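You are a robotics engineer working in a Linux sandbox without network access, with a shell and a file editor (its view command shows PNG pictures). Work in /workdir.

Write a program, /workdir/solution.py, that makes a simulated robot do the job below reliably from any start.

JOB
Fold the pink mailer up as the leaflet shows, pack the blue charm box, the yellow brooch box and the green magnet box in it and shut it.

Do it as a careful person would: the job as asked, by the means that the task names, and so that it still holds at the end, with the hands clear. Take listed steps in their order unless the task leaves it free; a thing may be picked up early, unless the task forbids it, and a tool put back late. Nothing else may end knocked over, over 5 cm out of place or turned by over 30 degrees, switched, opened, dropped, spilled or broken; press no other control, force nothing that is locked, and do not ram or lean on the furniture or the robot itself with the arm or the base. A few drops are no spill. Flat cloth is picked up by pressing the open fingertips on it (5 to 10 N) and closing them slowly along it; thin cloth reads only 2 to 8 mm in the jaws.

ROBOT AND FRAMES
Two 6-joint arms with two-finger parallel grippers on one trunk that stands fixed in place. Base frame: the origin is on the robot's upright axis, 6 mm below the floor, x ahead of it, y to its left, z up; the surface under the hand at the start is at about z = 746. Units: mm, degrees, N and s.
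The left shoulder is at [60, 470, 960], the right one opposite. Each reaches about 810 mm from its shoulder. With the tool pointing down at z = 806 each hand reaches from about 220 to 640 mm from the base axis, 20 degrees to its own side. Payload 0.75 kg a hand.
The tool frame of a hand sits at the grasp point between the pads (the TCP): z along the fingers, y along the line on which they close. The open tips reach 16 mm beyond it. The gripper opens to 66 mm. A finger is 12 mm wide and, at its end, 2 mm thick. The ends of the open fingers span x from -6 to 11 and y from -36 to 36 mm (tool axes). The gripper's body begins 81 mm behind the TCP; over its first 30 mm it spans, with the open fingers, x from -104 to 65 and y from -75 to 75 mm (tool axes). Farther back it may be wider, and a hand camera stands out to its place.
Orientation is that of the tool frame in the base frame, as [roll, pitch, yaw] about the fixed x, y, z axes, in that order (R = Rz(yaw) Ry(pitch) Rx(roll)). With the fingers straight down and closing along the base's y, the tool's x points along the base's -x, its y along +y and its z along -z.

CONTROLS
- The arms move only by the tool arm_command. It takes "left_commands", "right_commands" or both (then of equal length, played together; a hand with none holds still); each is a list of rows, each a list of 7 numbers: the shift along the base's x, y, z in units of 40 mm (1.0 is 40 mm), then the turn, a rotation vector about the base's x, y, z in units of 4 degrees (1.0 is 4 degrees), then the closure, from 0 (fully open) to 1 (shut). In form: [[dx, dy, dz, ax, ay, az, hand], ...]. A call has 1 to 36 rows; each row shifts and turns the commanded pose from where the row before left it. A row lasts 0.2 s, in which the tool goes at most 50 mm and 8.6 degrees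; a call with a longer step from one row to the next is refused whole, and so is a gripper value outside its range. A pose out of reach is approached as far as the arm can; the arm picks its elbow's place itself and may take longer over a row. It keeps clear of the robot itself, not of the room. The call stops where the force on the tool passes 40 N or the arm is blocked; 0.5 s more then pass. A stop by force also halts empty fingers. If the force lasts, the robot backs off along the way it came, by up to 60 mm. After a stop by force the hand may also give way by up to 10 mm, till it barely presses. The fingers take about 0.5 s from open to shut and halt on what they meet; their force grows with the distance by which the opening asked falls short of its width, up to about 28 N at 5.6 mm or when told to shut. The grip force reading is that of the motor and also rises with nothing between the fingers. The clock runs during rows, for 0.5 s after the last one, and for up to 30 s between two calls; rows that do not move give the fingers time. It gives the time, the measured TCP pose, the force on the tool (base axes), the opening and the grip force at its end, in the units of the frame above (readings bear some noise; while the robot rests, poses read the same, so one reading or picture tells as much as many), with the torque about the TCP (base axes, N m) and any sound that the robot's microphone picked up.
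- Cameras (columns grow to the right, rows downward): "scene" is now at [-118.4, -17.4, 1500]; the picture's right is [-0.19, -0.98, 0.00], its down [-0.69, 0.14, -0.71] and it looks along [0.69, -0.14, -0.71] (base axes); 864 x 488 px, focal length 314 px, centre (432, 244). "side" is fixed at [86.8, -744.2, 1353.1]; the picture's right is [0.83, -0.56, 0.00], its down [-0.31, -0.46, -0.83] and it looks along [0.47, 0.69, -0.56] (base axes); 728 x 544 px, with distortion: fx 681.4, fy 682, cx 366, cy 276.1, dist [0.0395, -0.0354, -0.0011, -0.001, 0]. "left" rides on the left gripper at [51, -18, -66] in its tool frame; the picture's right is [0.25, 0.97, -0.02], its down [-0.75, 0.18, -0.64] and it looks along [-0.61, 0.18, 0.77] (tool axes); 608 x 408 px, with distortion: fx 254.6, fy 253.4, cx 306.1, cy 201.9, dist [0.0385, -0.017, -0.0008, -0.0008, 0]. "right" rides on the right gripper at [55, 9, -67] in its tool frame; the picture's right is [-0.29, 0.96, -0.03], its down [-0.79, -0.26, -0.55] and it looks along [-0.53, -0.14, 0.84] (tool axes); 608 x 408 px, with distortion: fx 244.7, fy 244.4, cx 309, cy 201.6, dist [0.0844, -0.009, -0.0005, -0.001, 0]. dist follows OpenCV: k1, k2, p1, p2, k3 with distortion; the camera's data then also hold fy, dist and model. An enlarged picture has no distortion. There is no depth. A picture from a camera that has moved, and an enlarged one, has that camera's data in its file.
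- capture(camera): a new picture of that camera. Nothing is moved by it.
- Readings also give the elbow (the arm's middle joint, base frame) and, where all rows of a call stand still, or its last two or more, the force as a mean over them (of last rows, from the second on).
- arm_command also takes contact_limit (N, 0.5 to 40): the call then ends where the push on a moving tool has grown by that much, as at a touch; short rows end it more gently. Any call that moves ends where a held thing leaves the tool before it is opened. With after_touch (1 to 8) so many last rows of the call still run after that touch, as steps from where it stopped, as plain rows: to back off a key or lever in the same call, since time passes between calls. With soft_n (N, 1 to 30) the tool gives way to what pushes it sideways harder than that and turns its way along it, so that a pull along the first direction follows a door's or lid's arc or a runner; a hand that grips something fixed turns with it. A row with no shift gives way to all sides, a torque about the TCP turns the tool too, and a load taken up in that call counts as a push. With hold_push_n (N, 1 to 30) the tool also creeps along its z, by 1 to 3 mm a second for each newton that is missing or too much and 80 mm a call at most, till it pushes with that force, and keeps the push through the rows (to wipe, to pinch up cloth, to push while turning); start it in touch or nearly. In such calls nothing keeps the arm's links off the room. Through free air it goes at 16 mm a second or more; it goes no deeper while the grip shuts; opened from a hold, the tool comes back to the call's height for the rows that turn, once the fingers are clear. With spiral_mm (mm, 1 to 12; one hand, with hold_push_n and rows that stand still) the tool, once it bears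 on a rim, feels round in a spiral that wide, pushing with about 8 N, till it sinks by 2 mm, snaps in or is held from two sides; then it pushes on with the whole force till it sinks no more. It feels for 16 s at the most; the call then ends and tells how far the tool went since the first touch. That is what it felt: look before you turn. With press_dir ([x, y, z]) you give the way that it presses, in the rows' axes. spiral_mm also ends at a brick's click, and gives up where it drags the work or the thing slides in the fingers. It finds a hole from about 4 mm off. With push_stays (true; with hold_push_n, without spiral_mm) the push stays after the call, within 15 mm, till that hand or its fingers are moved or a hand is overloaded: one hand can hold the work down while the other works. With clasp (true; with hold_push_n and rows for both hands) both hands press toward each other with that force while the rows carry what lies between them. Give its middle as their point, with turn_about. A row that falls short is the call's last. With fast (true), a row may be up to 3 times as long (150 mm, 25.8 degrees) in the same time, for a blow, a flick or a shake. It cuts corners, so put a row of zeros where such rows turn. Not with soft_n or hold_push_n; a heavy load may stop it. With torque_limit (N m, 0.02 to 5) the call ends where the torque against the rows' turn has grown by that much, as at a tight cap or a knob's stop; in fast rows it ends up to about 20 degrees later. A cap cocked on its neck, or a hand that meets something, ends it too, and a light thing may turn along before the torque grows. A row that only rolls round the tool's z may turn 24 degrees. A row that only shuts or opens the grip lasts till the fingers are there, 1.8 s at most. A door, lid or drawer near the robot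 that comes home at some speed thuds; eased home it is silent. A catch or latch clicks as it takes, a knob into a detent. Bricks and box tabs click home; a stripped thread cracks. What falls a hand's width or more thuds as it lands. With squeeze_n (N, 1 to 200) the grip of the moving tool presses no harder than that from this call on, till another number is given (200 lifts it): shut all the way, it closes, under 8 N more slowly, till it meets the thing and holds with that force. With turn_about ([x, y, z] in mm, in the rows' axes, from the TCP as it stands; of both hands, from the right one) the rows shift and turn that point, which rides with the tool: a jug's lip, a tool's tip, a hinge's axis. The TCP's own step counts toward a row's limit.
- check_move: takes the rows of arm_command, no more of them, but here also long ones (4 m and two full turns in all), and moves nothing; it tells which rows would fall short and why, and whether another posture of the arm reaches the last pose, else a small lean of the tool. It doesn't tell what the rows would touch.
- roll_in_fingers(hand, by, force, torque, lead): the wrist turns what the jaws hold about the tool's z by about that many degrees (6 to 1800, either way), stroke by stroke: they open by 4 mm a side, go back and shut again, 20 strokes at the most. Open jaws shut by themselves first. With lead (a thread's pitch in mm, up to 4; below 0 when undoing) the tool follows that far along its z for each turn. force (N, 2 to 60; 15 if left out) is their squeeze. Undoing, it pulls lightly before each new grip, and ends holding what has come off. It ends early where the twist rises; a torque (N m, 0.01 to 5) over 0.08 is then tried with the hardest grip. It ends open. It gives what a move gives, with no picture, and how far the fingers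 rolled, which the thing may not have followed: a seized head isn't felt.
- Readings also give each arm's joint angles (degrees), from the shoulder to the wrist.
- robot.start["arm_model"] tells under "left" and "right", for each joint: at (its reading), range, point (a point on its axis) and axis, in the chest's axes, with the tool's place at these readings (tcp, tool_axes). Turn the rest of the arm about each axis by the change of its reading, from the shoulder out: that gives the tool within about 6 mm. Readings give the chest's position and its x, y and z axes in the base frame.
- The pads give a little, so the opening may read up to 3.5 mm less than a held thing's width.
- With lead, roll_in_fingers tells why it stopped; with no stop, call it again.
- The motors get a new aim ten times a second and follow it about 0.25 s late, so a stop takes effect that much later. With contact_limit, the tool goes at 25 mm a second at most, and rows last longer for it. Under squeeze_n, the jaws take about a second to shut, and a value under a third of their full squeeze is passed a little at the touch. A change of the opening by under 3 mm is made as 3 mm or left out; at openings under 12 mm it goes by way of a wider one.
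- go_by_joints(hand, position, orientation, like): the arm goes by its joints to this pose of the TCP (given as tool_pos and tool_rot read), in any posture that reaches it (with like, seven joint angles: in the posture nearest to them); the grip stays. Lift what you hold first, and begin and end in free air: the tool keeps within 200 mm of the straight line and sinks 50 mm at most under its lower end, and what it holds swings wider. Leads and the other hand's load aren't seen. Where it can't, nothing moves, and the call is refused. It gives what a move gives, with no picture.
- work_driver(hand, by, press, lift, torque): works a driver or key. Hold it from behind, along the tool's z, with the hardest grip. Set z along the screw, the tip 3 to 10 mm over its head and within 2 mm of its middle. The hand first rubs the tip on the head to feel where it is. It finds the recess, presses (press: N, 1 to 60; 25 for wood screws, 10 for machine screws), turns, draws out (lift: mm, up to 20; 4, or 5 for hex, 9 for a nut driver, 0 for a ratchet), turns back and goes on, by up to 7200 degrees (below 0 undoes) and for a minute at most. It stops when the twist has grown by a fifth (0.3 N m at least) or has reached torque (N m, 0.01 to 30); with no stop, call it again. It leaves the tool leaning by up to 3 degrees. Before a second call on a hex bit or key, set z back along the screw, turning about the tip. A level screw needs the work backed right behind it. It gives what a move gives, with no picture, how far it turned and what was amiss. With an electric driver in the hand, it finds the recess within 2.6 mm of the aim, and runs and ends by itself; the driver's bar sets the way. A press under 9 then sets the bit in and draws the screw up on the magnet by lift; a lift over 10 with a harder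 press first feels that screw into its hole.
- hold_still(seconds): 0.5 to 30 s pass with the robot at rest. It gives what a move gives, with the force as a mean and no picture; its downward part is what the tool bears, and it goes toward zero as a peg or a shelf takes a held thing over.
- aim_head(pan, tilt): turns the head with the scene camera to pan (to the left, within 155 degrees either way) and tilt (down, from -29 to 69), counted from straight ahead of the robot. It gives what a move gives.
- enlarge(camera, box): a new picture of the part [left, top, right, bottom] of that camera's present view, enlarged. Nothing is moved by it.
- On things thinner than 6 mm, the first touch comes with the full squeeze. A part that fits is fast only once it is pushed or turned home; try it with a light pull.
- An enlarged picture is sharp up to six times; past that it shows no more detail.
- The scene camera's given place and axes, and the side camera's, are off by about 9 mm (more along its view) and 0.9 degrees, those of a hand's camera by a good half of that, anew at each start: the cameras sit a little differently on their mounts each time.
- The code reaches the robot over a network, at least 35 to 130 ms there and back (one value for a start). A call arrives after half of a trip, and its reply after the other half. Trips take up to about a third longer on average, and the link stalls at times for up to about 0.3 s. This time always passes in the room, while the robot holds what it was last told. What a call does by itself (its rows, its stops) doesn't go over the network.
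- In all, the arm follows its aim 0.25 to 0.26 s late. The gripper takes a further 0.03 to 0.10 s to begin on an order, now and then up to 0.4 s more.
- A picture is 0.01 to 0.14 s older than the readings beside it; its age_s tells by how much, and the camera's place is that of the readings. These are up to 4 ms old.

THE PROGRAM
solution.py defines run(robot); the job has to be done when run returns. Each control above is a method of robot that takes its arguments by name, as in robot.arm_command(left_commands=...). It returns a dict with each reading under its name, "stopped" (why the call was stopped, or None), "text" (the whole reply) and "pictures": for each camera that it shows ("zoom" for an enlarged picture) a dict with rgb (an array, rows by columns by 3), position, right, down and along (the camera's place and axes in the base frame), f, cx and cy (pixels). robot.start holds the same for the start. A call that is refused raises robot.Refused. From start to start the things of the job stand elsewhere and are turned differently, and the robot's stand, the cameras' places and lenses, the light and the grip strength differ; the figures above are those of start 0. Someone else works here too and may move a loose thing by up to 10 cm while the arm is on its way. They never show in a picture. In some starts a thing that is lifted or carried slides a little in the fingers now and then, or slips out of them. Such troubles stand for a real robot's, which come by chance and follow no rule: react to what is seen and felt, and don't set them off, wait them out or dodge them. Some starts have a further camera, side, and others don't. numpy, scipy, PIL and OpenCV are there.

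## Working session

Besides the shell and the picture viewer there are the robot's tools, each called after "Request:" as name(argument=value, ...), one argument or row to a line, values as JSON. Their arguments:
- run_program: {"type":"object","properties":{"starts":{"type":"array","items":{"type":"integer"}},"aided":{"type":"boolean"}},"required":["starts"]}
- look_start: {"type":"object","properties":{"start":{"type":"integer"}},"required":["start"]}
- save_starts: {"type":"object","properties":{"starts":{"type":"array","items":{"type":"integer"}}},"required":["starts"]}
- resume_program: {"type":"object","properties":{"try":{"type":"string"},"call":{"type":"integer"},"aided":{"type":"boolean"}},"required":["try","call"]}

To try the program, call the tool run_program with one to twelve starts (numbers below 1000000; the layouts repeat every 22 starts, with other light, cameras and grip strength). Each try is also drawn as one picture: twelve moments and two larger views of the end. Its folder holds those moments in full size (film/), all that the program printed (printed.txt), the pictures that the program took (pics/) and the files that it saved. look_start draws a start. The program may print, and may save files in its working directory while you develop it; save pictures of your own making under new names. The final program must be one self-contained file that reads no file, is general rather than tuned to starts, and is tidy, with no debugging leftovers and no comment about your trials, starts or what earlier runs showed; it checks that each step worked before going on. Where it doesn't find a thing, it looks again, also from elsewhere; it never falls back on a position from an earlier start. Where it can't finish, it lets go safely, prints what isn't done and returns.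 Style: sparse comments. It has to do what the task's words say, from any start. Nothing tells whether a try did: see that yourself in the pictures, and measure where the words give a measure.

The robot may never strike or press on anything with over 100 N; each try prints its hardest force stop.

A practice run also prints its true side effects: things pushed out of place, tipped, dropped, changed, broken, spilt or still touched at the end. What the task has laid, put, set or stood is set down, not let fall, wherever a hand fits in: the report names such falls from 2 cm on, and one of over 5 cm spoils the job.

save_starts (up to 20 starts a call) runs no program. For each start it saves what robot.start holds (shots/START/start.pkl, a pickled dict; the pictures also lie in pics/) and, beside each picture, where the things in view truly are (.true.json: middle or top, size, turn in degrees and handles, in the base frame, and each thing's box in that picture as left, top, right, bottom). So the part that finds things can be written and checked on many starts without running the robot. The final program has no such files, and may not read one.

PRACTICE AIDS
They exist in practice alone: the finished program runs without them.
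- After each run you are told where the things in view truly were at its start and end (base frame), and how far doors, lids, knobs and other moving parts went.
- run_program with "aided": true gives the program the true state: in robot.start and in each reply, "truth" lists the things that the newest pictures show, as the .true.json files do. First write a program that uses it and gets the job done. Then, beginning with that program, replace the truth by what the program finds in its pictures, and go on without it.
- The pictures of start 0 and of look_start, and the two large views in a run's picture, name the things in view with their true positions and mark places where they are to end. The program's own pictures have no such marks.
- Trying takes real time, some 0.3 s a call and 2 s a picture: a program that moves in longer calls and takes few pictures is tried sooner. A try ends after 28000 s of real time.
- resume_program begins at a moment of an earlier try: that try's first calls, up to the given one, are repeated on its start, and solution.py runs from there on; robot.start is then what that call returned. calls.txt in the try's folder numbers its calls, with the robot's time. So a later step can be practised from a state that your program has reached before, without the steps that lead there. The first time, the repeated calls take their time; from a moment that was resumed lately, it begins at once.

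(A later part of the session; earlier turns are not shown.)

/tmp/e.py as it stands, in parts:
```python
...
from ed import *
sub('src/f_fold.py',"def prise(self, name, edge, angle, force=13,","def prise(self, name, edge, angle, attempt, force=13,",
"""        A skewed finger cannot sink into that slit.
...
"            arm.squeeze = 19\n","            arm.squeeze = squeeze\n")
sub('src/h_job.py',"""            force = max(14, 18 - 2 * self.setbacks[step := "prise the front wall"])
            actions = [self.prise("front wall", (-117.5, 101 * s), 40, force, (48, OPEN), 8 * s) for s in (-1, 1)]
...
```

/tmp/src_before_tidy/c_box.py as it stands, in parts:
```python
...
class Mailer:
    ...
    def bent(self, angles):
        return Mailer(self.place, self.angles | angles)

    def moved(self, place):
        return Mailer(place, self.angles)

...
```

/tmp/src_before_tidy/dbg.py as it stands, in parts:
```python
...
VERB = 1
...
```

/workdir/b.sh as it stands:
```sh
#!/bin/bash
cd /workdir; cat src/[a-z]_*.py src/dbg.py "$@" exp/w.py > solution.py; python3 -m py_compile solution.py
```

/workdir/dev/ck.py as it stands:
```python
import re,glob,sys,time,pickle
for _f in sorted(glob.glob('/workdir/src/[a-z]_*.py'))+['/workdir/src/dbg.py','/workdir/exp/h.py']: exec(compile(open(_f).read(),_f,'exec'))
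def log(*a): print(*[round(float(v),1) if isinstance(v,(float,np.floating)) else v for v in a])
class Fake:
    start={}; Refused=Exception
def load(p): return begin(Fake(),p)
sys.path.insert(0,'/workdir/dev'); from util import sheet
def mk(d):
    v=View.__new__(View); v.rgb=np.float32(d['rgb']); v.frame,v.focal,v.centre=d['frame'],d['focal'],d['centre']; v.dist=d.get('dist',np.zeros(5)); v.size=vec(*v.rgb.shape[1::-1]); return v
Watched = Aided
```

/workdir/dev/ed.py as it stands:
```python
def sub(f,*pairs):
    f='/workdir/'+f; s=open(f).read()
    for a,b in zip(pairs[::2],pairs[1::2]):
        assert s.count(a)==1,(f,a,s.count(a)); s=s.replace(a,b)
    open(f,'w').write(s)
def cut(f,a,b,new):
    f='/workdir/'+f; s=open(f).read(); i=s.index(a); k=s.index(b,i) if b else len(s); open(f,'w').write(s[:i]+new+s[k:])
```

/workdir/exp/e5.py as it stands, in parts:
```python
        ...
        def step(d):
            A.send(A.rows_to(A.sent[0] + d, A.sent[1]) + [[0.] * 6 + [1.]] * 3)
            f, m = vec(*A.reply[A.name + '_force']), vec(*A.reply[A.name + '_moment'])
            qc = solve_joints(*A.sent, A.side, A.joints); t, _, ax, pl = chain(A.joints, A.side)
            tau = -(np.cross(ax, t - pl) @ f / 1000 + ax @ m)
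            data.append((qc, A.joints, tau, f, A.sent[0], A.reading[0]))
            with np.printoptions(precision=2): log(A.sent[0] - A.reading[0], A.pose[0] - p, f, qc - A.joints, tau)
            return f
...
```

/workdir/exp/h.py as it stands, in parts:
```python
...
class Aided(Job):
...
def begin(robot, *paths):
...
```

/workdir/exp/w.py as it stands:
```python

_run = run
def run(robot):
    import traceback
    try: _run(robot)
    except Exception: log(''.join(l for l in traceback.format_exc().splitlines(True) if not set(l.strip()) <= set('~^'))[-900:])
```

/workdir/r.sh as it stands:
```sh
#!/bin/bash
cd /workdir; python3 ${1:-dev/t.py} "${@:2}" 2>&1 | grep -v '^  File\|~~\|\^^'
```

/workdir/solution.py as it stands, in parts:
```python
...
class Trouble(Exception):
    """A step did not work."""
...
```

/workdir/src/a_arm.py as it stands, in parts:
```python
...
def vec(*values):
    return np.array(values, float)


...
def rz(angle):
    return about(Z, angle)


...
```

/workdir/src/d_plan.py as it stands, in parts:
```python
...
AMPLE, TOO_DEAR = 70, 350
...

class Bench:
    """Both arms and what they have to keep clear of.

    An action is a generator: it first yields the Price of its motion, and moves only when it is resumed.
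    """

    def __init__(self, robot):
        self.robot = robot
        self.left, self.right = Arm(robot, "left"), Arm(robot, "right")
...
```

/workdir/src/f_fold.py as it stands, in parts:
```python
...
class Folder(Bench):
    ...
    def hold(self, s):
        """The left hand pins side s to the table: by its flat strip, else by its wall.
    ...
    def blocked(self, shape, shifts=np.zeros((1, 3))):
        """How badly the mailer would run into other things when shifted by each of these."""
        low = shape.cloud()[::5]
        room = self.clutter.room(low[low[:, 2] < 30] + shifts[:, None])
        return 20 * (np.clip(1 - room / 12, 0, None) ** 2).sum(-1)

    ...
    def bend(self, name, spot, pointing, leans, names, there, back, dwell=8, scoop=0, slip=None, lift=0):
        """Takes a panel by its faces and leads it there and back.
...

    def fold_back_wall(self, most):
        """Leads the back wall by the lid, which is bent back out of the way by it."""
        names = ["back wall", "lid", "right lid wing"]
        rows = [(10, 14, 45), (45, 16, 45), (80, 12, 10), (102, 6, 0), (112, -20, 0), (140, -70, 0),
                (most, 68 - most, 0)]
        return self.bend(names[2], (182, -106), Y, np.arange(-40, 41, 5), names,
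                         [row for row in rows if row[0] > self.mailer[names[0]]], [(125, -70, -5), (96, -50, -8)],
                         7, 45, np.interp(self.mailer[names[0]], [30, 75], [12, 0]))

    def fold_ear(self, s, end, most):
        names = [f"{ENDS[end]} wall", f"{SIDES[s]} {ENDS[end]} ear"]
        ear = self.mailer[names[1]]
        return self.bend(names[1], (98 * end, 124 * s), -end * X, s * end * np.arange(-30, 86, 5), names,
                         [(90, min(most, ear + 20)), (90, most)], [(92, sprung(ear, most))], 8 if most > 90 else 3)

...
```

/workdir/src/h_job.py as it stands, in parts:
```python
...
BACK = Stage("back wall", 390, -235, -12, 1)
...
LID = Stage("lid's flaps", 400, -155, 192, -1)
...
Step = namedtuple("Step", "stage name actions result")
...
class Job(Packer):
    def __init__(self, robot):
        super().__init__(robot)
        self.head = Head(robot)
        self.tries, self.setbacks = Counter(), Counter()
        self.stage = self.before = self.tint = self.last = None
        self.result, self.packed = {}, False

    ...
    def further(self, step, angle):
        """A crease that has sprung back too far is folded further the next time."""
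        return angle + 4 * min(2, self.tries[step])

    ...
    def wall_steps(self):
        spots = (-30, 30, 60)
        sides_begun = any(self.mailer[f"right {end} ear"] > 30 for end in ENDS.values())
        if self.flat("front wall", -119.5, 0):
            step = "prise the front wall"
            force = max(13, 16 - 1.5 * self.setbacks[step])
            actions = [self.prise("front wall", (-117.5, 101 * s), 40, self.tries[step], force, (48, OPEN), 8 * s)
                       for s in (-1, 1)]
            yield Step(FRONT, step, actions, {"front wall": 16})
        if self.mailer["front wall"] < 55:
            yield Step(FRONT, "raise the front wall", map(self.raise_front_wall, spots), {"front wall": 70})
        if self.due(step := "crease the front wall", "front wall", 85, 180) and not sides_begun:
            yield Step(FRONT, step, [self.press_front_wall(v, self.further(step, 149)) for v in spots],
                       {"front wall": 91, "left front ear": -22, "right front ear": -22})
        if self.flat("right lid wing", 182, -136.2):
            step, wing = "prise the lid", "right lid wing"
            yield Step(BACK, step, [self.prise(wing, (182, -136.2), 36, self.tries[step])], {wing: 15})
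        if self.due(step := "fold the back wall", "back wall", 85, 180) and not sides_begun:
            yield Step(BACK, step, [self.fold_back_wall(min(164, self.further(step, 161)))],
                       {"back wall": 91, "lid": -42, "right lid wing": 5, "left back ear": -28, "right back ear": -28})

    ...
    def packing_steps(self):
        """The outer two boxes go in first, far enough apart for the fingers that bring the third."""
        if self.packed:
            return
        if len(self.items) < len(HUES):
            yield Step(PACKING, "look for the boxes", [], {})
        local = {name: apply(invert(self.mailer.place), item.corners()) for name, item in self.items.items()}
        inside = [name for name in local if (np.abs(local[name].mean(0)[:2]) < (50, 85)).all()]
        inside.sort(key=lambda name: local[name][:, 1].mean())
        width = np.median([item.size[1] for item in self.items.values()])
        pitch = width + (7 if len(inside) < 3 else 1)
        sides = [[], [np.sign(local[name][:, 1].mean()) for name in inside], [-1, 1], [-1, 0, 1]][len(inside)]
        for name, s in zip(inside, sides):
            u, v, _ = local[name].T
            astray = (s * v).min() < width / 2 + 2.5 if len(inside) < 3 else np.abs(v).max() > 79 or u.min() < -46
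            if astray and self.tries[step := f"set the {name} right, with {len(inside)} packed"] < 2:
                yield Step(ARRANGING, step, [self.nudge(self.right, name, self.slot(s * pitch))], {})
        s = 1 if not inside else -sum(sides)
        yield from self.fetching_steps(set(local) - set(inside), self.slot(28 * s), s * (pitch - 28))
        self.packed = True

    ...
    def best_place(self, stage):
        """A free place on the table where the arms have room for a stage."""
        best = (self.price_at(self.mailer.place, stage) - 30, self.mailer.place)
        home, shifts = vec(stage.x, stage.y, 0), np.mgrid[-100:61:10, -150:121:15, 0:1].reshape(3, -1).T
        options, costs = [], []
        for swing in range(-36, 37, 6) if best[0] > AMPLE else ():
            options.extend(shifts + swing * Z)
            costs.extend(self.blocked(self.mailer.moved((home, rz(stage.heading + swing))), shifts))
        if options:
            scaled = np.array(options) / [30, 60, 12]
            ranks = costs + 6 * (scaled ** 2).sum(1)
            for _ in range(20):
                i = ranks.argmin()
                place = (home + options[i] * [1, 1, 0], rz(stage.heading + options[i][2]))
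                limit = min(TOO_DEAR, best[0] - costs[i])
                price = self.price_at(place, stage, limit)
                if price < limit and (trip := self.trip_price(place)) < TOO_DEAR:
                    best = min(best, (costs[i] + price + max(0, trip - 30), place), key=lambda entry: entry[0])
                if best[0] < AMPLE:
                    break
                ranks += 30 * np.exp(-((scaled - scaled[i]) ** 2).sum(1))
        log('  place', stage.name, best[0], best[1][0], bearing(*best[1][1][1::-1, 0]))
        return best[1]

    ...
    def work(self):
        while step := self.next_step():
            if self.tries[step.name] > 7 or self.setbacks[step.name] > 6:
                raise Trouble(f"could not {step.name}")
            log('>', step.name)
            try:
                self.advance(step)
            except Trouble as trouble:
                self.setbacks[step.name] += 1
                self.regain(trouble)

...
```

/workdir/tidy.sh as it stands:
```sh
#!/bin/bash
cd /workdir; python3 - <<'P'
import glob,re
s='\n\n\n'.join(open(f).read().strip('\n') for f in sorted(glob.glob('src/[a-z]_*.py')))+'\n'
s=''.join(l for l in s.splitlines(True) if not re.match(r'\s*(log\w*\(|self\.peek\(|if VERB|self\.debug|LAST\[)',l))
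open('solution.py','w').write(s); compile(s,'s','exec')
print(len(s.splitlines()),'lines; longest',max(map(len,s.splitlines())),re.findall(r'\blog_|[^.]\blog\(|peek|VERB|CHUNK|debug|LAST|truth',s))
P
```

View /workdir/v.png

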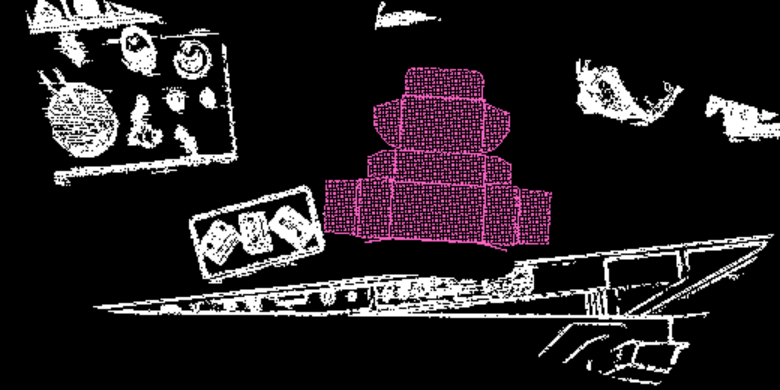

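```bash
cd /workdir && cat > dev/t.py <<'E'
from sim import *
j=load('118_start131/c180')
def pr(place,mode):
    tw=copy(j); tw.left=copy(j.left); tw.mailer=j.mailer.moved(place); tw.spare=4
    h,tw.left.goal,tw.left.gap=next(tw.hold(1))
    if h>350: return 999
    names=["back wall", "lid", "right lid wing"]
    if mode==0: a=tw.fold_back_wall(161)
    if mode==1: a=tw.bend(names[2], (182, -106), Y, np.arange(-40, 41, 5), names,[(10, 14, 45), (45, 16, 45), (80, 12, 10), (102, 6, 0)],[(66,3,0)],7,45)
    if mode==2: tw.mailer=tw.mailer.bent({'back wall':58,'lid':3,'right lid wing':12}); a=tw.fold_back_wall(161)
    return min(999,max(h,next(a).cost))
for hd in (-24,-12,0):
    print('heading',hd)
    for x in (360,390,420,450):
        print(x,' | '.join('%4d:%3d %3d %3d'%(j.blocked(j.mailer.moved(pl))[0],*[pr(pl,m) for m in range(3)]) for y in (-310,-265,-220,-175) for pl in [(vec(x,y,0),rz(hd))]))
E
./r.sh
```

```text
heading -24
360 1608:999 999 999 | 1781: 45  45  45 | 1878: 17   4  14 | 2012: 16   4  14
390  979:999 999 999 |  937:999 999 999 |  847: 10  10  10 |  738: 24   3   3
420  553:999 999 999 |  422:999 999 999 |  312:999 999 999 |  126: 33   6   6
450  120:999 999 999 |   72:999 999 999 |   61:999 999 999 |    0:602  65  65
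heading -12
360 1064: 18  14  14 |  970: 12   3   4 |  947: 21   2   3 | 1299:  9   4   4
390  676:455 156 156 |  567:465   7   7 |  292:455   2   3 |  487:346   3   4
420  121:999 999 999 |   56:665  14  14 |   24:136   3   3 |  196:665   2   2
450    0:999 999 999 |    0:665 181 181 |    0:665   8   8 |   85:665  10   3
heading 0
360  938:758   5  12 |  751:602   1   3 |  368:335   1   3 |  556:159   2   2
390   95:999  16 999 |   36:999   9 999 |    4:665   6  10 |  611:665   7   7
420    0:999 999 999 |    0:999 758 999 |    2:999 195 999 |  455:999 195 999
450    0:999 999 999 |    0:999 999 999 |    0:999 999 999 |  263:999 999 999
```

```bash
cd /workdir && cat > dev/t.py <<'E'
from ed import *
cut('src/f_fold.py','    def fold_back_wall','    def fold_ear','''    def lead_back_wall(self, onward, back, dwell, slip=None):
        """Leads the back wall by the lid's wing to the upright, onward and back."""
        names = ["back wall", "lid", "right lid wing"]
        rows = [(10, 14, 45), (45, 16, 45), (80, 12, 10), (102, 6, 0)] + onward
        return self.bend(names[2], (182, -106), Y, np.arange(-40, 41, 5), names,
                         [row for row in rows if row[0] > self.mailer[names[0]]], back, dwell, 45, slip)

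    def raise_back_wall(self):
        return self.lead_back_wall([], [(60, 3, 0)], 3)

    def fold_back_wall(self, most):
        """Beyond the upright, the lid is bent back out of the way."""
        onward, back = [(112, -20, 0), (140, -70, 0), (most, 68 - most, 0)], [(125, -70, -5), (96, -50, -8)]
        return self.lead_back_wall(onward, back, 7, np.interp(self.mailer["back wall"], [30, 75], [12, 0]))

''')
sub('src/h_job.py','''            yield Step(BACK, step, [self.fold_back_wall(min(164, self.further(step, 161)))],
''','''            actions = [self.fold_back_wall(min(164, self.further(step, 161)))]
            if self.mailer["back wall"] < 30:  # two grips need less room than one
                actions.append(dearer(self.raise_back_wall(), 110))
            yield Step(BACK, step, actions,
''','''            for _ in range(20):
                i = ranks.argmin()''','''            for enough in [AMPLE] * 19 + [TOO_DEAR - 30] * 41:
                i = ranks.argmin()''','''                if best[0] < AMPLE:
                    break''','''                if best[0] < enough:
                    break''')
sub('src/d_plan.py','class Bench:','''def dearer(action, surcharge):
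    price = next(action)
    yield price._replace(cost=price.cost + surcharge)
    next(action, None)


class Bench:''')
E
./r.sh; cat exp/e.py; cat exp/e2.py; cat exp/h.py | head -60
```

```text
_real = run
def run(robot):
    global Job, CHUNK, VERB; VERB = 0; CHUNK = 99
    Job = Aided; Aided.side = None
    _real(Rec(robot))
def wlog(*a):
    with open('w.txt', 'a') as f: print(*[round(float(v), 1) if isinstance(v, (float, np.floating)) else v for v in a], file=f)
WATCH = {}
_note, _move = Arm.note, Arm.move
def note(arm, reply):
    _note(arm, reply)
    if WATCH and arm is WATCH['j'].right and 'arm_model' not in reply and WATCH['j'].robot.T:
        j = WATCH['j']; R = j.robot
        p, Q = arm.pose; t = apply(invert(j.mailer.place), [p + s * Q[:, 1] * (arm.width + 1) / 2 for s in (1, -1)])
        t = t[np.argsort(np.abs(t[:, 1]))][:, 1:] if WATCH['roll'] else t[np.argsort(t[:, 0])]
        wlog(R.n, np.int_(np.round(t.ravel())), arm.width, np.int_(reply['right_force']), [round(R.T.get(n, {}).get('now', 0)) if R.T.get(n, {}).get('n') == R.n else None for n in WATCH['names']], np.int_(R.T['pink mailer']['centre']), R.T['pink mailer']['tilt'], 'click' * reply['text'].count('click'))
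def move(arm, path, speed=60, free=False):
    path = list(path)
    if WATCH.get('slow') and len(path) > 4:
        for i, w in enumerate(path):
            _move(arm, [w], speed)
            if WATCH['slow'] > 1 and i % 2: shot(arm.robot, WATCH['j'].head, WATCH['j'].mailer.place[0] + 90 * Z, 'k', 150)
    else: _move(arm, path, speed, free)
Arm.note, Arm.move = note, move
class Watched(Aided):
    def advance(s, step):
        WATCH.clear()
        if step.name.startswith('roll'):
            d = -1 if 'right' in step.name else 1
            WATCH.update(j=s, roll=1, names=side_panels(d) + ['front wall', 'back wall', SIDES[d] + ' front ear', SIDES[d] + ' back ear'])
        if step.name.startswith('shut'): WATCH.update(j=s, roll=0, names=['lid', 'tuck flap', 'left lid wing', 'right lid wing', 'front wall', 'back wall'], slow=2 * (s.tries[step.name] == 1))
        if WATCH: wlog('>', step.name)
        if s.tries['shut the lid'] > 1: raise SystemExit
        super().advance(step)
_real = run
def run(robot):
    global Job, CHUNK, VERB; VERB = 0; CHUNK = 99
    if robot.start['time'] < 1:
        Job = Watched; Aided.side = None
        return _real(Rec(robot))
    VERB = 1; experiment(robot)
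PEEK = False
class Aided(Job):
    M0 = None
    def true_state(s):
        T = s.robot.T; m = T['pink mailer']
        yaw = s.mailer.heading + wrap(m['yaw'] + 90 - s.mailer.heading, 180); Q = rz(yaw)
        if s.M0 is None: s.M0 = vec(*m['centre'][:2], 0) - s.mailer.place[0]; log('M0', s.M0)
        def pitch(n, sign):
            a = vec(*T[n]['axis']) @ Q * (1 if 'left' in n else -1); return wrap(bearing(sign * a[2], a[0]) - 90) + 90
        for wall, part, sign in (('front wall', 'front ear', -1), ('back wall', 'back ear', 1), ('lid', 'lid wing', 1)):
            for n in ('left ' + part, 'right ' + part):
                if 'axis' in T.get(n, {}) and T[n]['n'] > T.get(wall, {'n': -9})['n'] + 2:
                    T[wall] = dict(n=T[n]['n'], now=pitch(n, sign) - (T['back wall']['now'] if wall == 'lid' else 0))
        return Mailer((vec(*m['centre'][:2], 0) - s.M0, Q), s.mailer.angles | {n: T[n]['now'] for n in SH if n in T and T[n]['n'] > s.robot.n - 3})
    def peek(s, tag, pic=True):
        if not PEEK: return
        shot(s.robot, s.head, s.mailer.place[0] + 60 * Z, tag.replace(' ', '_'), 170) if PEEK == 'head' or not s.side else snap(s.robot, s.side, s.mailer.place[0] + 70 * Z, 200, tag.replace(' ', '_'))
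        log(f'{s.robot.t:.0f}s', tag, show(s.true_state()), 't', s.robot.T['pink mailer']['tilt'], 'w', s.right.width, np.int_(s.right.reply['right_force']), 'L', np.int_(s.right.reply['left_force']))
    def observe(s):
        n0 = s.robot.n
        super().observe()
        if 1:
            sights, before, result, fixed, balls = s.debug; s.debug = None; T = s.robot.T; e = s.mailer; t = s.true_state() if T else e
            pickle.dump(dict(views=[dict(rgb=np.uint8(g.view.rgb), frame=g.view.frame, focal=g.view.focal, centre=g.view.centre) for g in sights], place=t.place, angles=t.angles, est=(e.place, e.angles), before=(before.place, before.angles),
                             result=result, fixed=fixed, balls=balls, tint=s.tint, T=T, M0=s.M0), open(f'v{s.robot.n + getattr(Rec, "base", 0):03d}.pkl', 'wb'))
        d = (e.place[0] - t.place[0])[:2]; ag = [g.agreement(e) for g in sights]
        s.check(show(e) + (f' ag {ag[0]:.2f} {ag[1]:.2f}' if min(ag) < .84 else '') + (f' ERR {d}' if np.abs(d).max() > 2 else '') + ''.join(f' [{SH[n]} is {t[n]:.0f}]' for n in SH if abs(t[n] - e[n]) > 3.5))
    def check(s, text):
        n = s.robot.n + getattr(Rec, 'base', 0)
        with open(f'c{n}.pkl', 'wb') as f: _P(f).dump((n, s))
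        log(f'  c{n} {s.robot.t:.0f}s/{time.time() - _T0:.0f}', text)
    def scan(s, y):
        v = super().scan(y); C = s.clutter
        o = v.plan(C.CORNER, C.SHAPE, C.STEP, 0); o[C.map == 0] = [255, 0, 0]; Image.fromarray(np.uint8(o[::-1, ::-1])).save(f'm{s.robot.n:03d}.png')
        return v
    def box_views(s):
        for v in super().box_views():
            pickle.dump(dict(rgb=np.uint8(v.rgb), frame=v.frame, focal=v.focal, centre=v.centre, dist=v.dist, T=s.robot.T, M0=s.M0), open(f'b{s.robot.n:03d}.pkl', 'wb')); yield v
def new(robot, cls=None):
    robot = Rec(robot); j = (cls or Aided)(robot); P = robot.start['pictures']; j.side = View(P['side']) if 'side' in P else None; return j
def begin(robot, *paths):
    def when(p):
        d, c = p.split('/'); return float(re.search(rf' {c} (\d+)s', open(f'/workdir/runs/{d}/log.txt').read())[1])
    path = min(paths, key=lambda p: abs(when(p) - robot.start['time'])) if paths[1:] else paths[0]
    robot = Rec(robot); o = restore(robot, path)
    if 'packed' not in o.__dict__: o.packed = False; o.clutter.marks = np.uint8(o.clutter.map == 0); o.clutter.eye = o.head.wide.frame[0]
    if 'result' not in o.__dict__: o.result = {}; o.setbacks = Counter()
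    if 'locked' not in o.__dict__: o.locked = {s for s in SIDES if o.mailer[SIDES[s] + ' outer wall'] > 80}
    for n, a in o.mailer.angles.items(): robot.T.setdefault(n, dict(now=a, n=-9))
    return o

View.__getstate__ = lambda s: {k: v for k, v in s.__dict__.items() if k != 'rgb'}
Arm.__getstate__ = lambda s: s.__dict__ | {'reply': {k: v for k, v in s.reply.items() if k != 'pictures'}}
```

```bash
cd /workdir && cat > exp/x.py <<'E'
def experiment(robot):
    global VERB; VERB = 0
    j = begin(robot, '118_start131/c175')
    adv = j.advance
    def advance(step):
        if step.stage is LID: raise SystemExit
        Job.advance(j, step)
    Aided.advance = lambda s, step: advance(step)
    try: j.work()
    except SystemExit: pass
E
./b.sh exp/h.py exp/e2.py exp/x.py
```

```text
(no output)
```

Request:
resume_program(
  try="118_start131",
  call=175,
)

```text
start 131: the program ran to its end; ended at 467 s after 13 calls; force stops 1, the hardest at 40 N; side effects: mailer left inner is still touched; picture: runs/119_start131/film.png
truly, at the start (base frame, mm): pink mailer middle [430.0, -229.0, 736.0], turned -94.0 degrees; blue charm box middle [357.0, 211.0, 747.0], turned 145.0 degrees; pink mailer inside top [434.0, -230.0, 738.0], turned -94.0 degrees; yellow brooch box middle [387.0, 67.0, 747.0], turned -127.0 degrees; green magnet box middle [377.0, 139.0, 747.0], turned -168.0 degrees; white order tray middle [377.0, 139.0, 740.0], turned -164.0 degrees; pink mailer left inner wall middle [444.0, -36.0, 736.0], turned to 0.0 degrees (shut 90.0, open 0.0); pink mailer left wall top middle [442.0, -70.0, 736.0], turned to 0.0 degrees (shut 90.0, open 0.0); pink mailer right outer wall middle [421.0, -354.0, 736.0], turned to -0.0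 degrees (shut 90.0, open 0.0); pink mailer front wall middle [343.0, -223.0, 736.0], turned to 0.0 degrees (shut 90.0, open 0.0); pink mailer right front ear middle [336.0, -338.0, 736.0], turned to -0.0 degrees (shut 90.0, open 0.0); apple doll arm middle [552.0, 277.0, 757.0], turned -83.0 degrees; pink mailer right wall top middle [419.0, -389.0, 736.0], turned to 0.0 degrees (shut 90.0, open 0.0); pink mailer back wall middle [518.0, -236.0, 736.0], turned to -0.0 degrees (shut 90.0, open 0.0); pink mailer left outer wall middle [439.0, -105.0, 736.0], turned to -0.0 degrees (shut 90.0, open 0.0); pink mailer right back ear middle [508.0, -350.0, 736.0], turned to 0.0 degrees (shut 90.0, open 0.0)
truly, at the end (base frame, mm): pink mailer middle [422.0, -225.0, 737.0], turned -96.0 degrees; blue charm box middle [357.0, 211.0, 747.0], turned 145.0 degrees; pink mailer inside top [426.0, -225.0, 738.0], turned -96.0 degrees; yellow brooch box middle [387.0, 67.0, 747.0], turned -127.0 degrees; green magnet box middle [377.0, 139.0, 747.0], turned -168.0 degrees; pink mailer left inner wall middle [441.0, -32.0, 736.0], turned to 0.5 degrees (shut 90.0, open 0.0); pink mailer left wall top middle [438.0, -66.0, 736.0], turned to 0.1 degrees (shut 90.0, open 0.0); pink mailer left outer wall middle [434.0, -101.0, 737.0], turned to -0.7 degrees (shut 90.0, open 0.0); pink mailer left front ear middle [371.0, -105.0, 767.0], turned to -11.3 degrees (shut 90.0, open 0.0); pink mailer left back ear middle [510.0, -118.0, 759.0], turned to 1.4 degrees (shut 90.0, open 0.0); pink mailer left lid wing middle [569.0, -134.0, 823.0], turned to 1.4 degrees (shut 90.0, open 0.0); white order tray middle [377.0, 139.0, 740.0], turned -164.0 degrees; pink mailer front wall middle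 [365.0, -219.0, 768.0], turned to 87.7 degrees (shut 90.0, open 0.0); pink mailer back wall middle [500.0, -233.0, 760.0], turned to 46.0 degrees (shut 90.0, open 0.0); pink mailer right lid wing middle [547.0, -343.0, 824.0], turned to 6.9 degrees (shut 90.0, open 0.0); pink mailer lid middle [559.0, -239.0, 822.0], turned to 0.9 degrees (shut 90.0, open 0.0)
truly, parts that move: pink mailer left inner wall turns from 90 (shut) to 0 (open) degrees: 0 at the start, 0 to 3.6 on the way, 0.5 at the end; pink mailer left wall top turns from 90 (shut) to 0 (open) degrees: 0 at the start, -0.4 to 2.1 on the way, 0.1 at the end; pink mailer right outer wall turns from 90 (shut) to 0 (open) degrees: -0 at the start, -0.2 to 2 on the way, 0.8 at the end; pink mailer front wall turns from 90 (shut) to 0 (open) degrees: 0 at the start, 0 to 147.4 on the way, 87.7 at the end; pink mailer right front ear turns from 90 (shut) to 0 (open) degrees: -0 at the start, -26.1 to -0 on the way, -11.3 at the end; pink mailer right wall top turns from 90 (shut) to 0 (open) degrees: 0 at the start, -0.2 to 0.1 on the way, 0.1 at the end; pink mailer back wall turns from 90 (shut) to 0 (open) degrees: -0 at the start, -0.5 to 53.4 on the way, 46 at the end; pink mailer left outer wall turns from 90 (shut) to 0 (open) degrees: -0 at the start, -7.7 to 3.7 on the way, -0.7 at the end
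```

```bash
cd /workdir; cut -c1-170 runs/119_start131/log.txt | head -70
```

```text
> fold the back wall
  place back wall 97.28 [ 418.7 -220.5    0. ] -3.1
> fold the back wall
Traceback (most recent call last):
  File "solution.py", line 2344, in run
    try: _run(robot)
  File "solution.py", line 2329, in run
    VERB = 1; experiment(robot)
  File "solution.py", line 2338, in experiment
    try: j.work()
  File "solution.py", line 2139, in work
    self.advance(step)
  File "solution.py", line 2337, in <lambda>
    Aided.advance = lambda s, step: advance(step)
  File "solution.py", line 2336, in advance
    Job.advance(j, step)
  File "solution.py", line 2120, in advance
    self.observe()
  File "solution.py", line 2263, in observe
    sights, before, result, fixed, balls = s.debug; s.debug = None; T = s.robot.T; e = s.mailer; t = s.true_state() if T else e
  File "solution.py", line 2245, in true_state
    T = s.robot.T; m = T['pink mailer']
KeyError: 'pink mailer'
```

Request:
resume_program(
  try="118_start131",
  call=175,
  aided=true,
)

```text
start 131: the program ran to its end; ended at 1047 s after 214 calls; force stops 0; side effects: mailer right roll is still touched; picture: runs/120_start131/film.png
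truly, at the start (base frame, mm): pink mailer middle [430.0, -229.0, 736.0], turned -94.0 degrees; blue charm box middle [357.0, 211.0, 747.0], turned 145.0 degrees; pink mailer inside top [434.0, -230.0, 738.0], turned -94.0 degrees; yellow brooch box middle [387.0, 67.0, 747.0], turned -127.0 degrees; green magnet box middle [377.0, 139.0, 747.0], turned -168.0 degrees; white order tray middle [377.0, 139.0, 740.0], turned -164.0 degrees; pink mailer left inner wall middle [444.0, -36.0, 736.0], turned to 0.0 degrees (shut 90.0, open 0.0); pink mailer left wall top middle [442.0, -70.0, 736.0], turned to 0.0 degrees (shut 90.0, open 0.0); pink mailer right outer wall middle [421.0, -354.0, 736.0], turned to -0.0 degrees (shut 90.0, open 0.0); pink mailer front wall middle [343.0, -223.0, 736.0], turned to 0.0 degrees (shut 90.0, open 0.0); pink mailer right front ear middle [336.0, -338.0, 736.0], turned to -0.0 degrees (shut 90.0, open 0.0); apple doll arm middle [552.0, 277.0, 757.0], turned -83.0 degrees; pink mailer right wall top middle [419.0, -389.0, 736.0], turned to 0.0 degrees (shut 90.0, open 0.0); pink mailer back wall middle [518.0, -236.0, 736.0], turned to -0.0 degrees (shut 90.0, open 0.0); pink mailer left outer wall middle [439.0, -105.0, 736.0], turned to -0.0 degrees (shut 90.0, open 0.0); pink mailer right back ear middle [508.0, -350.0, 736.0], turned to 0.0 degrees (shut 90.0, open 0.0)
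truly, at the end (base frame, mm): pink mailer middle [417.0, -161.0, 736.0], turned 103.0 degrees; blue charm box middle [357.0, 211.0, 747.0], turned 145.0 degrees; pink mailer inside top [413.0, -162.0, 738.0], turned 103.0 degrees; yellow brooch box middle [387.0, 67.0, 747.0], turned -127.0 degrees; green magnet box middle [377.0, 139.0, 747.0], turned -168.0 degrees; pink mailer right wall top middle [396.0, -73.0, 799.0], turned to 95.1 degrees (shut 90.0, open 0.0); pink mailer right front ear middle [427.0, -66.0, 766.0], turned to 89.5 degrees (shut 90.0, open 0.0); pink mailer right inner wall middle [397.0, -77.0, 768.0], turned to 84.4 degrees (shut 90.0, open 0.0); pink mailer right outer wall middle [396.0, -70.0, 768.0], turned to 89.6 degrees (shut 90.0, open 0.0); pink mailer right back ear middle [366.0, -81.0, 766.0], turned to 89.5 degrees (shut 90.0, open 0.0); pink mailer front wall middle [472.0, -148.0, 768.0], turned to 90.6 degrees (shut 90.0, open 0.0); pink mailer back wall middle [363.0, -174.0, 768.0], turned to 90.5 degrees (shut 90.0, open 0.0); pink mailer right lid wing middle [301.0, -81.0, 839.0], turned to 5.5 degrees (shut 90.0, open 0.0); pink mailer lid middle [324.0, -183.0, 837.0], turned to -47.5 degrees (shut 90.0, open 0.0); pink mailer left wall top middle [438.0, -249.0, 800.0], turned to 80.8 degrees (shut 90.0, open 0.0); pink mailer left inner wall middle [437.0, -245.0, 770.0], turned to 98.4 degrees (shut 90.0, open 0.0)
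truly, parts that move: pink mailer left inner wall turns from 90 (shut) to 0 (open) degrees: 0 at the start, 0 to 99.5 on the way, 98.4 at the end; pink mailer left wall top turns from 90 (shut) to 0 (open) degrees: 0 at the start, -0.4 to 97.7 on the way, 80.8 at the end; pink mailer right outer wall turns from 90 (shut) to 0 (open) degrees: -0 at the start, -0.2 to 90.4 on the way, 89.6 at the end; pink mailer front wall turns from 90 (shut) to 0 (open) degrees: 0 at the start, 0 to 91.9 on the way, 90.6 at the end; pink mailer right front ear turns from 90 (shut) to 0 (open) degrees: -0 at the start, -13.9 to 151.1 on the way, 89.5 at the end; pink mailer right wall top turns from 90 (shut) to 0 (open) degrees: 0 at the start, -0.2 to 98 on the way, 95.1 at the end; pink mailer back wall turns from 90 (shut) to 0 (open) degrees: -0 at the start, -0.1 to 92.2 on the way, 90.5 at the end; pink mailer left outer wall turns from 90 (shut) to 0 (open) degrees: -0 at the start, -5 to 90.3 on the way, 89.6 at the end
```

```bash
cd /workdir; cut -c1-170 runs/120_start131/log.txt | head -70
```

```text
> fold the back wall
  place back wall 97.28 [ 418.7 -220.5    0. ] -3.1
> fold the back wall
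M0 [12.8 -4.   0. ]
  c188 467s/63 (411,-221) y-6 B=48 Lfe=-13 Lbe=4 Lt=-2 Li=2 Lw=2 Rfe=-13 Rw=7
> fold the back wall
  c202 521s/138 (409,-221) y-6 lid=-49 Lfe=-13 Lbe=-42 Lt=-2 Li=2 Lw=2 Rfe=-13 Rbe=-42
> prise the right inner wall
  place right side 11.86 [ 409.4 -221.4    0. ] -5.85
> prise the right inner wall
      gripped 0.44 4.46 [0.1 0.7] -61.93 [-61.8   2.9] 9.3 [2.0, 4.1, 18.6]
      rocked 58.3 12.4 [-13 -14  27] 39.0
  c223 574s/208 (409,-221) y-6 lid=-49 Lfe=-13 Lbe=-42 Lt=-2 Li=2 Lw=3 Rfe=-13 Rbe=-42 Ri=16
> fold the right back ear
  c235 613s/263 (409,-221) y-6 lid=-49 Lfe=-13 Lbe=-42 Lt=-2 Li=2 Lw=3 Rfe=-13 Rbe=26 Ri=16 Rw=6
> fold the right back ear
  c247 653s/314 (409,-221) y-6 lid=-49 Lfe=-13 Lbe=-42 Lt=-2 Li=2 Lw=3 Rfe=-13 Rbe=95 Ro=2 Ri=16 Rw=6
> fold the right front ear
  c260 698s/374 (409,-221) y-6 lid=-50 Lfe=-13 Lbe=-42 Lt=-2 Li=2 Lw=3 Rbe=95 Ro=2 Ri=16 Rw=6
> raise the right outer wall
  c272 738s/436 (409,-222) y-6 lid=-50 Lfe=-13 Lbe=-42 Lt=-2 Li=2 Lw=3 Rbe=95 Ro=50 Ri=15 Rw=6
> roll the right inner wall in
   ! 102 ['stopped in row 8 (right hand): the held thing left the tool; the commanded pose is now the measured one']
   stop [0.1, 0.4, 2.6] [-1.4, -1.3, 0.2]
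   ! 103 ['stopped in row 2 (right hand): the held thing left the tool; the commanded pose is now the measured one']
   stop [-0.3, -0.4, -0.3] [-0.6, -0.5, 0.0]
   ! 107 ['heard: click, click']
  c286 775s/500 (410,-222) y-6 lid=-51 Lfe=-11 Lbe=-42 Lt=-2 Li=2 Lw=3 Rw=6
> prise the left inner wall
  c290 784s/513 (407,-217) y-5 lid=-51 Lfe=-11 Lbe=-42 Lt=-2 Li=2 Lw=3 Rw=6
  place left side 45.04 [ 405. -160.    0.] -168.0
  c302 815s/551 (404,-160) y-168 lid=-51 tuck=-2 Lfe=-11 Lbe=-42 Lo=2 Lt=-2 Li=2 Rw=6
  place left side 33.09 [ 404.5 -160.     0. ] -167.82
> prise the left inner wall
   hold 15.66 [ 3 -2 26] [-1.5  0.3 -1.4]
  c309 828s/566 (405,-158) y-167 lid=-51 tuck=-2 Lfe=-10 Lbe=-42 Lo=3 Lt=-2 Lw=2 Rw=6 [Rt is 95] [Ri is 85]
> prise the left inner wall
      gripped -0.07 3.33 [0.5 0.5] -62.93 [-61.6   2.7] 9.4 [-1.8, -0.1, 21.4]
      rocked 56.3 8.5 [-10 -17  28] 39.6
  c330 874s/642 (405,-158) y-167 lid=-51 tuck=-2 Lfe=-10 Lbe=-42 Lo=3 Lt=-2 Li=12 Lw=2 Rw=6 [Rt is 95] [Ri is 85]
> fold the left back ear
  c342 910s/702 (408,-158) y-169 lid=-49 tuck=9 Lfe=-11 Lbe=45 Lo=3 Li=12 Lw=9 Rw=9 ag 0.75 0.92 ERR [4.1 0.2] [Rt is 95] [Ri is 85]
> fold the left back ear
  c354 948s/763 (406,-158) y-168 lid=-49 tuck=11 Lfe=-10 Lo=2 Li=13 Lw=9 Rw=11 ag 0.82 0.95 [Rt is 95] [Ri is 85] [Rw is 6]
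> fold the left front ear
  c366 985s/827 (406,-158) y-167 lid=-49 tuck=11 Lo=2 Li=13 Lw=9 Rw=12 ag 0.78 0.95 [Rt is 95] [Ri is 85] [Rw is 6]
> raise the left outer wall
  c378 1018s/881 (407,-160) y-167 lid=-49 tuck=10 Lo=48 Lt=3 Li=16 Lw=7 Rw=12 ag 0.83 0.93 [Rt is 95] [Ri is 84] [Rw is 6]
> roll the left inner wall in
   ! 208 ['heard: click, click', 'stopped in row 8 (right hand): the held thing left the tool; the commanded pose is now the measured one']
   stop [0.2, 0.0, 0.4] [0.4, 1.4, 0.4]
  c389 1047s/929 (406,-158) y-167 lid=-49 tuck=8 Lw=6 Rw=10 ag 0.81 0.92 [Rt is 95] [Ri is 84] [Rw is 6]
> fold the left lid wing
```

```bash
cd /workdir && cat > dev/t.py <<'E'
from ed import *
sub('src/h_job.py','self.tries, self.setbacks = Counter(), Counter()','self.tries, self.setbacks, self.turns = Counter(), Counter(), Counter()',
'''            if astray and self.tries[step := f"set the {name} right, with {len(inside)} packed"] < 2:
''','''            step = f"set the {name} right, with {len(inside)} packed"
            if astray and self.tries[step] < 2 and self.turns[step] < 9:
''',
'''            if self.tries[step.name] > 7 or self.setbacks[step.name] > 6:
                raise Trouble(f"could not {step.name}")
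''','''            if self.tries[step.name] > 7 or self.setbacks[step.name] > 6 or self.turns[step.name] > 40:
                raise Trouble(f"could not {step.name}")
            self.turns[step.name] += 1
''')
sub('exp/h.py',"    if 'result' not in o.__dict__","    if 'turns' not in o.__dict__: o.turns = Counter()\n    if 'result' not in o.__dict__")
E
./r.sh; ./tidy.sh && cp solution.py final_v2.py; cd dev; python3 sim.py 116_start116/c549 2>&1 | head -3
```

```text
2139 lines; longest 120 []
116_start116/c549 hand the yellow brooch box over (445,-141) y-167 lid=-50 tuck=63 Lw=91 Rw=87
Traceback (most recent call last):
  File "/workdir/dev/sim.py", line 19, in <module>
```

Request:
run_program(
  starts=[150,151,152,153,154,155,156,157,158,159,160,161],
)

```text
start 150: the program ran to its end; ended at 1682 s after 681 calls; force stops 1, the hardest at 47 N; side effects: none; picture: runs/121_start150/film.png
truly, at the start (base frame, mm): pink mailer middle [384.0, -319.0, 732.0], turned -117.0 degrees; blue charm box middle [340.0, 68.0, 744.0], turned -77.0 degrees; pink mailer inside top [387.0, -321.0, 734.0], turned -117.0 degrees; yellow brooch box middle [398.0, 66.0, 744.0], turned 100.0 degrees; green magnet box middle [471.0, 61.0, 744.0], turned 107.0 degrees; pink mailer right outer wall middle [328.0, -431.0, 732.0], turned to -0.0 degrees (shut 90.0, open 0.0); pink mailer back wall middle [463.0, -359.0, 732.0], turned to -0.0 degrees (shut 90.0, open 0.0); pink mailer front wall middle [305.0, -280.0, 732.0], turned to 0.0 degrees (shut 90.0, open 0.0); pink mailer right back ear middle [410.0, -461.0, 732.0], turned to 0.0 degrees (shut 90.0, open 0.0); pink mailer right front ear middle [255.0, -384.0, 732.0], turned to -0.0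 degrees (shut 90.0, open 0.0); pink mailer right wall top middle [312.0, -462.0, 732.0], turned to 0.0 degrees (shut 90.0, open 0.0); white order tray middle [409.0, 61.0, 737.0], turned -96.0 degrees; pink mailer right inner wall middle [297.0, -493.0, 732.0], turned to 0.0 degrees (shut 90.0, open 0.0); pink mailer left outer wall middle [440.0, -208.0, 732.0], turned to -0.0 degrees (shut 90.0, open 0.0); pink mailer left back ear middle [513.0, -255.0, 732.0], turned to 0.0 degrees (shut 90.0, open 0.0); pink mailer lid middle [540.0, -397.0, 732.0], turned to -0.0 degrees (shut 90.0, open 0.0)
truly, at the end (base frame, mm): pink mailer middle [425.0, -247.0, 732.0], turned 127.0 degrees; blue charm box middle [450.0, -292.0, 743.0], turned 33.0 degrees; pink mailer inside top [422.0, -249.0, 734.0], turned 127.0 degrees; yellow brooch box middle [387.0, -210.0, 743.0], turned -138.0 degrees; green magnet box middle [422.0, -248.0, 743.0], turned -143.0 degrees; pink mailer left wall top middle [479.0, -319.0, 796.0], turned to 80.2 degrees (shut 90.0, open 0.0); pink mailer left back ear middle [455.0, -338.0, 762.0], turned to 89.5 degrees (shut 90.0, open 0.0); pink mailer left lid wing middle [474.0, -313.0, 770.0], turned to 89.1 degrees (shut 90.0, open 0.0); pink mailer back wall middle [380.0, -281.0, 764.0], turned to 90.9 degrees (shut 90.0, open 0.0); pink mailer left outer wall middle [481.0, -322.0, 764.0], turned to 89.6 degrees (shut 90.0, open 0.0); pink mailer left inner wall middle [477.0, -316.0, 765.0], turned to 99.1 degrees (shut 90.0, open 0.0); pink mailer lid middle [424.0, -247.0, 793.0], turned to 91.4 degrees (shut 90.0, open 0.0); round doll plinth middle [592.0, 413.0, 789.0], turned -89.0 degrees; pink mailer left front ear middle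 [505.0, -300.0, 763.0], turned to 89.5 degrees (shut 90.0, open 0.0); pink doll bodice middle [550.0, 298.0, 757.0], turned -89.0 degrees; white petticoat middle [618.0, 556.0, 746.0], turned -89.0 degrees
truly, parts that move: pink mailer right outer wall turns from 90 (shut) to 0 (open) degrees: -0 at the start, -0 to 90.5 on the way, 89.6 at the end; pink mailer back wall turns from 90 (shut) to 0 (open) degrees: -0 at the start, -0.3 to 91.9 on the way, 90.9 at the end; pink mailer front wall turns from 90 (shut) to 0 (open) degrees: 0 at the start, 0 to 148.2 on the way, 89.4 at the end; pink mailer right back ear turns from 90 (shut) to 0 (open) degrees: 0 at the start, -77.2 to 155.9 on the way, 89.5 at the end; pink mailer right front ear turns from 90 (shut) to 0 (open) degrees: -0 at the start, -27.8 to 150.9 on the way, 89.5 at the end; pink mailer right wall top turns from 90 (shut) to 0 (open) degrees: 0 at the start, -0.7 to 95.5 on the way, 94.3 at the end; pink mailer right inner wall turns from 90 (shut) to 0 (open) degrees: 0 at the start, -0.2 to 111.1 on the way, 85 at the end; pink mailer left outer wall turns from 90 (shut) to 0 (open) degrees: -0 at the start, -14.9 to 90.4 on the way, 89.6 at the end
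Setback: the right arm was held back by the robot's body
Setback: the right arm was stopped in row 4 (right hand): the force on the tool passed its limit at 47 N (the readings are from after the stop); the commanded pose is now the measured one
Setback: the green magnet box is not under the fingers
The mailer is folded, packed and shut.

start 151: the program ran to its end; ended at 1480 s after 559 calls; force stops 0; side effects: none; picture: runs/121_start151/film.png
truly, at the start (base frame, mm): pink mailer middle [397.0, -326.0, 744.0], turned -72.0 degrees; blue charm box middle [296.0, -60.0, 756.0], turned -65.0 degrees; pink mailer inside top [401.0, -325.0, 745.0], turned -72.0 degrees; yellow brooch box middle [458.0, -19.0, 756.0], turned 121.0 degrees; green magnet box middle [372.0, -26.0, 756.0], turned -80.0 degrees; white order tray middle [367.0, -21.0, 748.0], turned -77.0 degrees; pink mailer left inner wall middle [339.0, -141.0, 744.0], turned to 0.0 degrees (shut 90.0, open 0.0); pink mailer front wall middle [314.0, -352.0, 744.0], turned to 0.0 degrees (shut 90.0, open 0.0); pink mailer left wall top middle [349.0, -173.0, 744.0], turned to 0.0 degrees (shut 90.0, open 0.0); pink mailer right front ear middle [349.0, -462.0, 744.0], turned to -0.0 degrees (shut 90.0, open 0.0); pink mailer left outer wall middle [359.0, -207.0, 744.0], turned to -0.0 degrees (shut 90.0, open 0.0); pink mailer right outer wall middle [435.0, -445.0, 744.0], turned to -0.0 degrees (shut 90.0, open 0.0); pink mailer left front ear middle [280.0, -242.0, 744.0], turned to -0.0 degrees (shut 90.0, open 0.0); pink mailer left back ear middle [445.0, -190.0, 744.0], turned to 0.0 degrees (shut 90.0, open 0.0); pink mailer right wall top middle [446.0, -478.0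, 744.0], turned to 0.0 degrees (shut 90.0, open 0.0); pink mailer right inner wall middle [456.0, -511.0, 744.0], turned to 0.0 degrees (shut 90.0, open 0.0)
truly, at the end (base frame, mm): pink mailer middle [389.0, -198.0, 744.0], turned 102.0 degrees; blue charm box middle [395.0, -250.0, 755.0], turned -169.0 degrees; pink mailer inside top [385.0, -199.0, 745.0], turned 102.0 degrees; yellow brooch box middle [382.0, -198.0, 755.0], turned -168.0 degrees; green magnet box middle [373.0, -145.0, 755.0], turned -166.0 degrees; pink mailer left wall top middle [408.0, -286.0, 807.0], turned to 79.5 degrees (shut 90.0, open 0.0); pink mailer left back ear middle [378.0, -293.0, 773.0], turned to 89.5 degrees (shut 90.0, open 0.0); pink mailer left outer wall middle [409.0, -289.0, 775.0], turned to 89.7 degrees (shut 90.0, open 0.0); pink mailer left lid wing middle [405.0, -279.0, 781.0], turned to 89.1 degrees (shut 90.0, open 0.0); pink mailer left inner wall middle [407.0, -283.0, 777.0], turned to 99.7 degrees (shut 90.0, open 0.0); pink mailer left front ear middle [439.0, -279.0, 774.0], turned to 89.5 degrees (shut 90.0, open 0.0); pink mailer lid middle [388.0, -198.0, 804.0], turned to 91.3 degrees (shut 90.0, open 0.0); pink mailer back wall middle [334.0, -210.0, 775.0], turned to 90.9 degrees (shut 90.0, open 0.0); round doll plinth middle [538.0, 372.0, 801.0], turned -88.0 degrees; white petticoat middle [561.0, 518.0, 759.0], turned -88.0 degrees; doll work board middle [572.0, 373.0, 752.0], turned -88.0 degrees
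truly, parts that move: pink mailer left inner wall turns from 90 (shut) to 0 (open) degrees: 0 at the start, 0 to 110.8 on the way, 99.7 at the end; pink mailer front wall turns from 90 (shut) to 0 (open) degrees: 0 at the start, -0.1 to 148.5 on the way, 89.4 at the end; pink mailer left wall top turns from 90 (shut) to 0 (open) degrees: 0 at the start, -0.4 to 97.8 on the way, 79.5 at the end; pink mailer right front ear turns from 90 (shut) to 0 (open) degrees: -0 at the start, -27.8 to 151.4 on the way, 89.5 at the end; pink mailer left outer wall turns from 90 (shut) to 0 (open) degrees: -0 at the start, -11.6 to 90.3 on the way, 89.7 at the end; pink mailer right outer wall turns from 90 (shut) to 0 (open) degrees: -0 at the start, -0.1 to 90.4 on the way, 89.6 at the end; pink mailer left front ear turns from 90 (shut) to 0 (open) degrees: -0 at the start, -27.8 to 150.9 on the way, 89.5 at the end; pink mailer left back ear turns from 90 (shut) to 0 (open) degrees: 0 at the start, -77.4 to 152.5 on the way, 89.5 at the end
The mailer is folded, packed and shut.

start 152: the program ran to its end; ended at 1716 s after 667 calls; force stops 0; side effects: none; picture: runs/121_start152/film.png
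truly, at the start (base frame, mm): pink mailer middle [378.0, -159.0, 738.0], turned -94.0 degrees; blue charm box middle [413.0, 171.0, 749.0], turned 142.0 degrees; pink mailer inside top [382.0, -160.0, 740.0], turned -94.0 degrees; yellow brooch box middle [276.0, 110.0, 749.0], turned 105.0 degrees; green magnet box middle [336.0, 129.0, 749.0], turned 107.0 degrees; pink mailer front wall middle [290.0, -153.0, 738.0], turned to 0.0 degrees (shut 90.0, open 0.0); pink mailer left front ear middle [299.0, -39.0, 738.0], turned to -0.0 degrees (shut 90.0, open 0.0); pink mailer left outer wall middle [386.0, -35.0, 738.0], turned to -0.0 degrees (shut 90.0, open 0.0); white order tray middle [340.0, 142.0, 742.0], turned -80.0 degrees; pink mailer left inner wall middle [391.0, 34.0, 738.0], turned to 0.0 degrees (shut 90.0, open 0.0); pink mailer back wall middle [466.0, -166.0, 738.0], turned to -0.0 degrees (shut 90.0, open 0.0); pink mailer left wall top middle [389.0, 0.0, 738.0], turned to 0.0 degrees (shut 90.0, open 0.0); pink mailer right front ear middle [283.0, -268.0, 738.0], turned to -0.0 degrees (shut 90.0, open 0.0); pink mailer right outer wall middle [369.0, -284.0, 738.0], turned to -0.0 degrees (shut 90.0, open 0.0); pink mailer left back ear middle [472.0, -51.0, 738.0], turned to 0.0 degrees (shut 90.0, open 0.0); pink mailer right wall top middle [366.0, -319.0, 738.0], turned to 0.0 degrees (shut 90.0, open 0.0)
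truly, at the end (base frame, mm): pink mailer middle [423.0, -126.0, 738.0], turned 114.0 degrees; blue charm box middle [422.0, -127.0, 748.0], turned 23.0 degrees; pink mailer inside top [420.0, -128.0, 740.0], turned 114.0 degrees; yellow brooch box middle [442.0, -175.0, 748.0], turned -159.0 degrees; green magnet box middle [400.0, -82.0, 748.0], turned -153.0 degrees; round doll plinth middle [422.0, 545.0, 797.0], turned -75.0 degrees; pink doll bodice middle [409.0, 414.0, 762.0], turned -75.0 degrees; plain doll arm middle [464.0, 437.0, 755.0], turned -75.0 degrees; doll work board middle [457.0, 555.0, 747.0], turned -75.0 degrees; apple doll arm middle [416.0, 331.0, 758.0], turned -75.0 degrees; yellow doll collar middle [496.0, 367.0, 753.0], turned -75.0 degrees; doll head middle [566.0, 444.0, 778.0], turned -75.0 degrees; white petticoat middle [413.0, 703.0, 753.0], turned -75.0 degrees; orange clay cat middle [557.0, 581.0, 766.0], turned -75.0 degrees; pink mailer left wall top middle [459.0, -209.0, 802.0], turned to 80.1 degrees (shut 90.0, open 0.0); pink mailer left back ear middle [431.0, -221.0, 768.0], turned to 89.5 degrees (shut 90.0, open 0.0)
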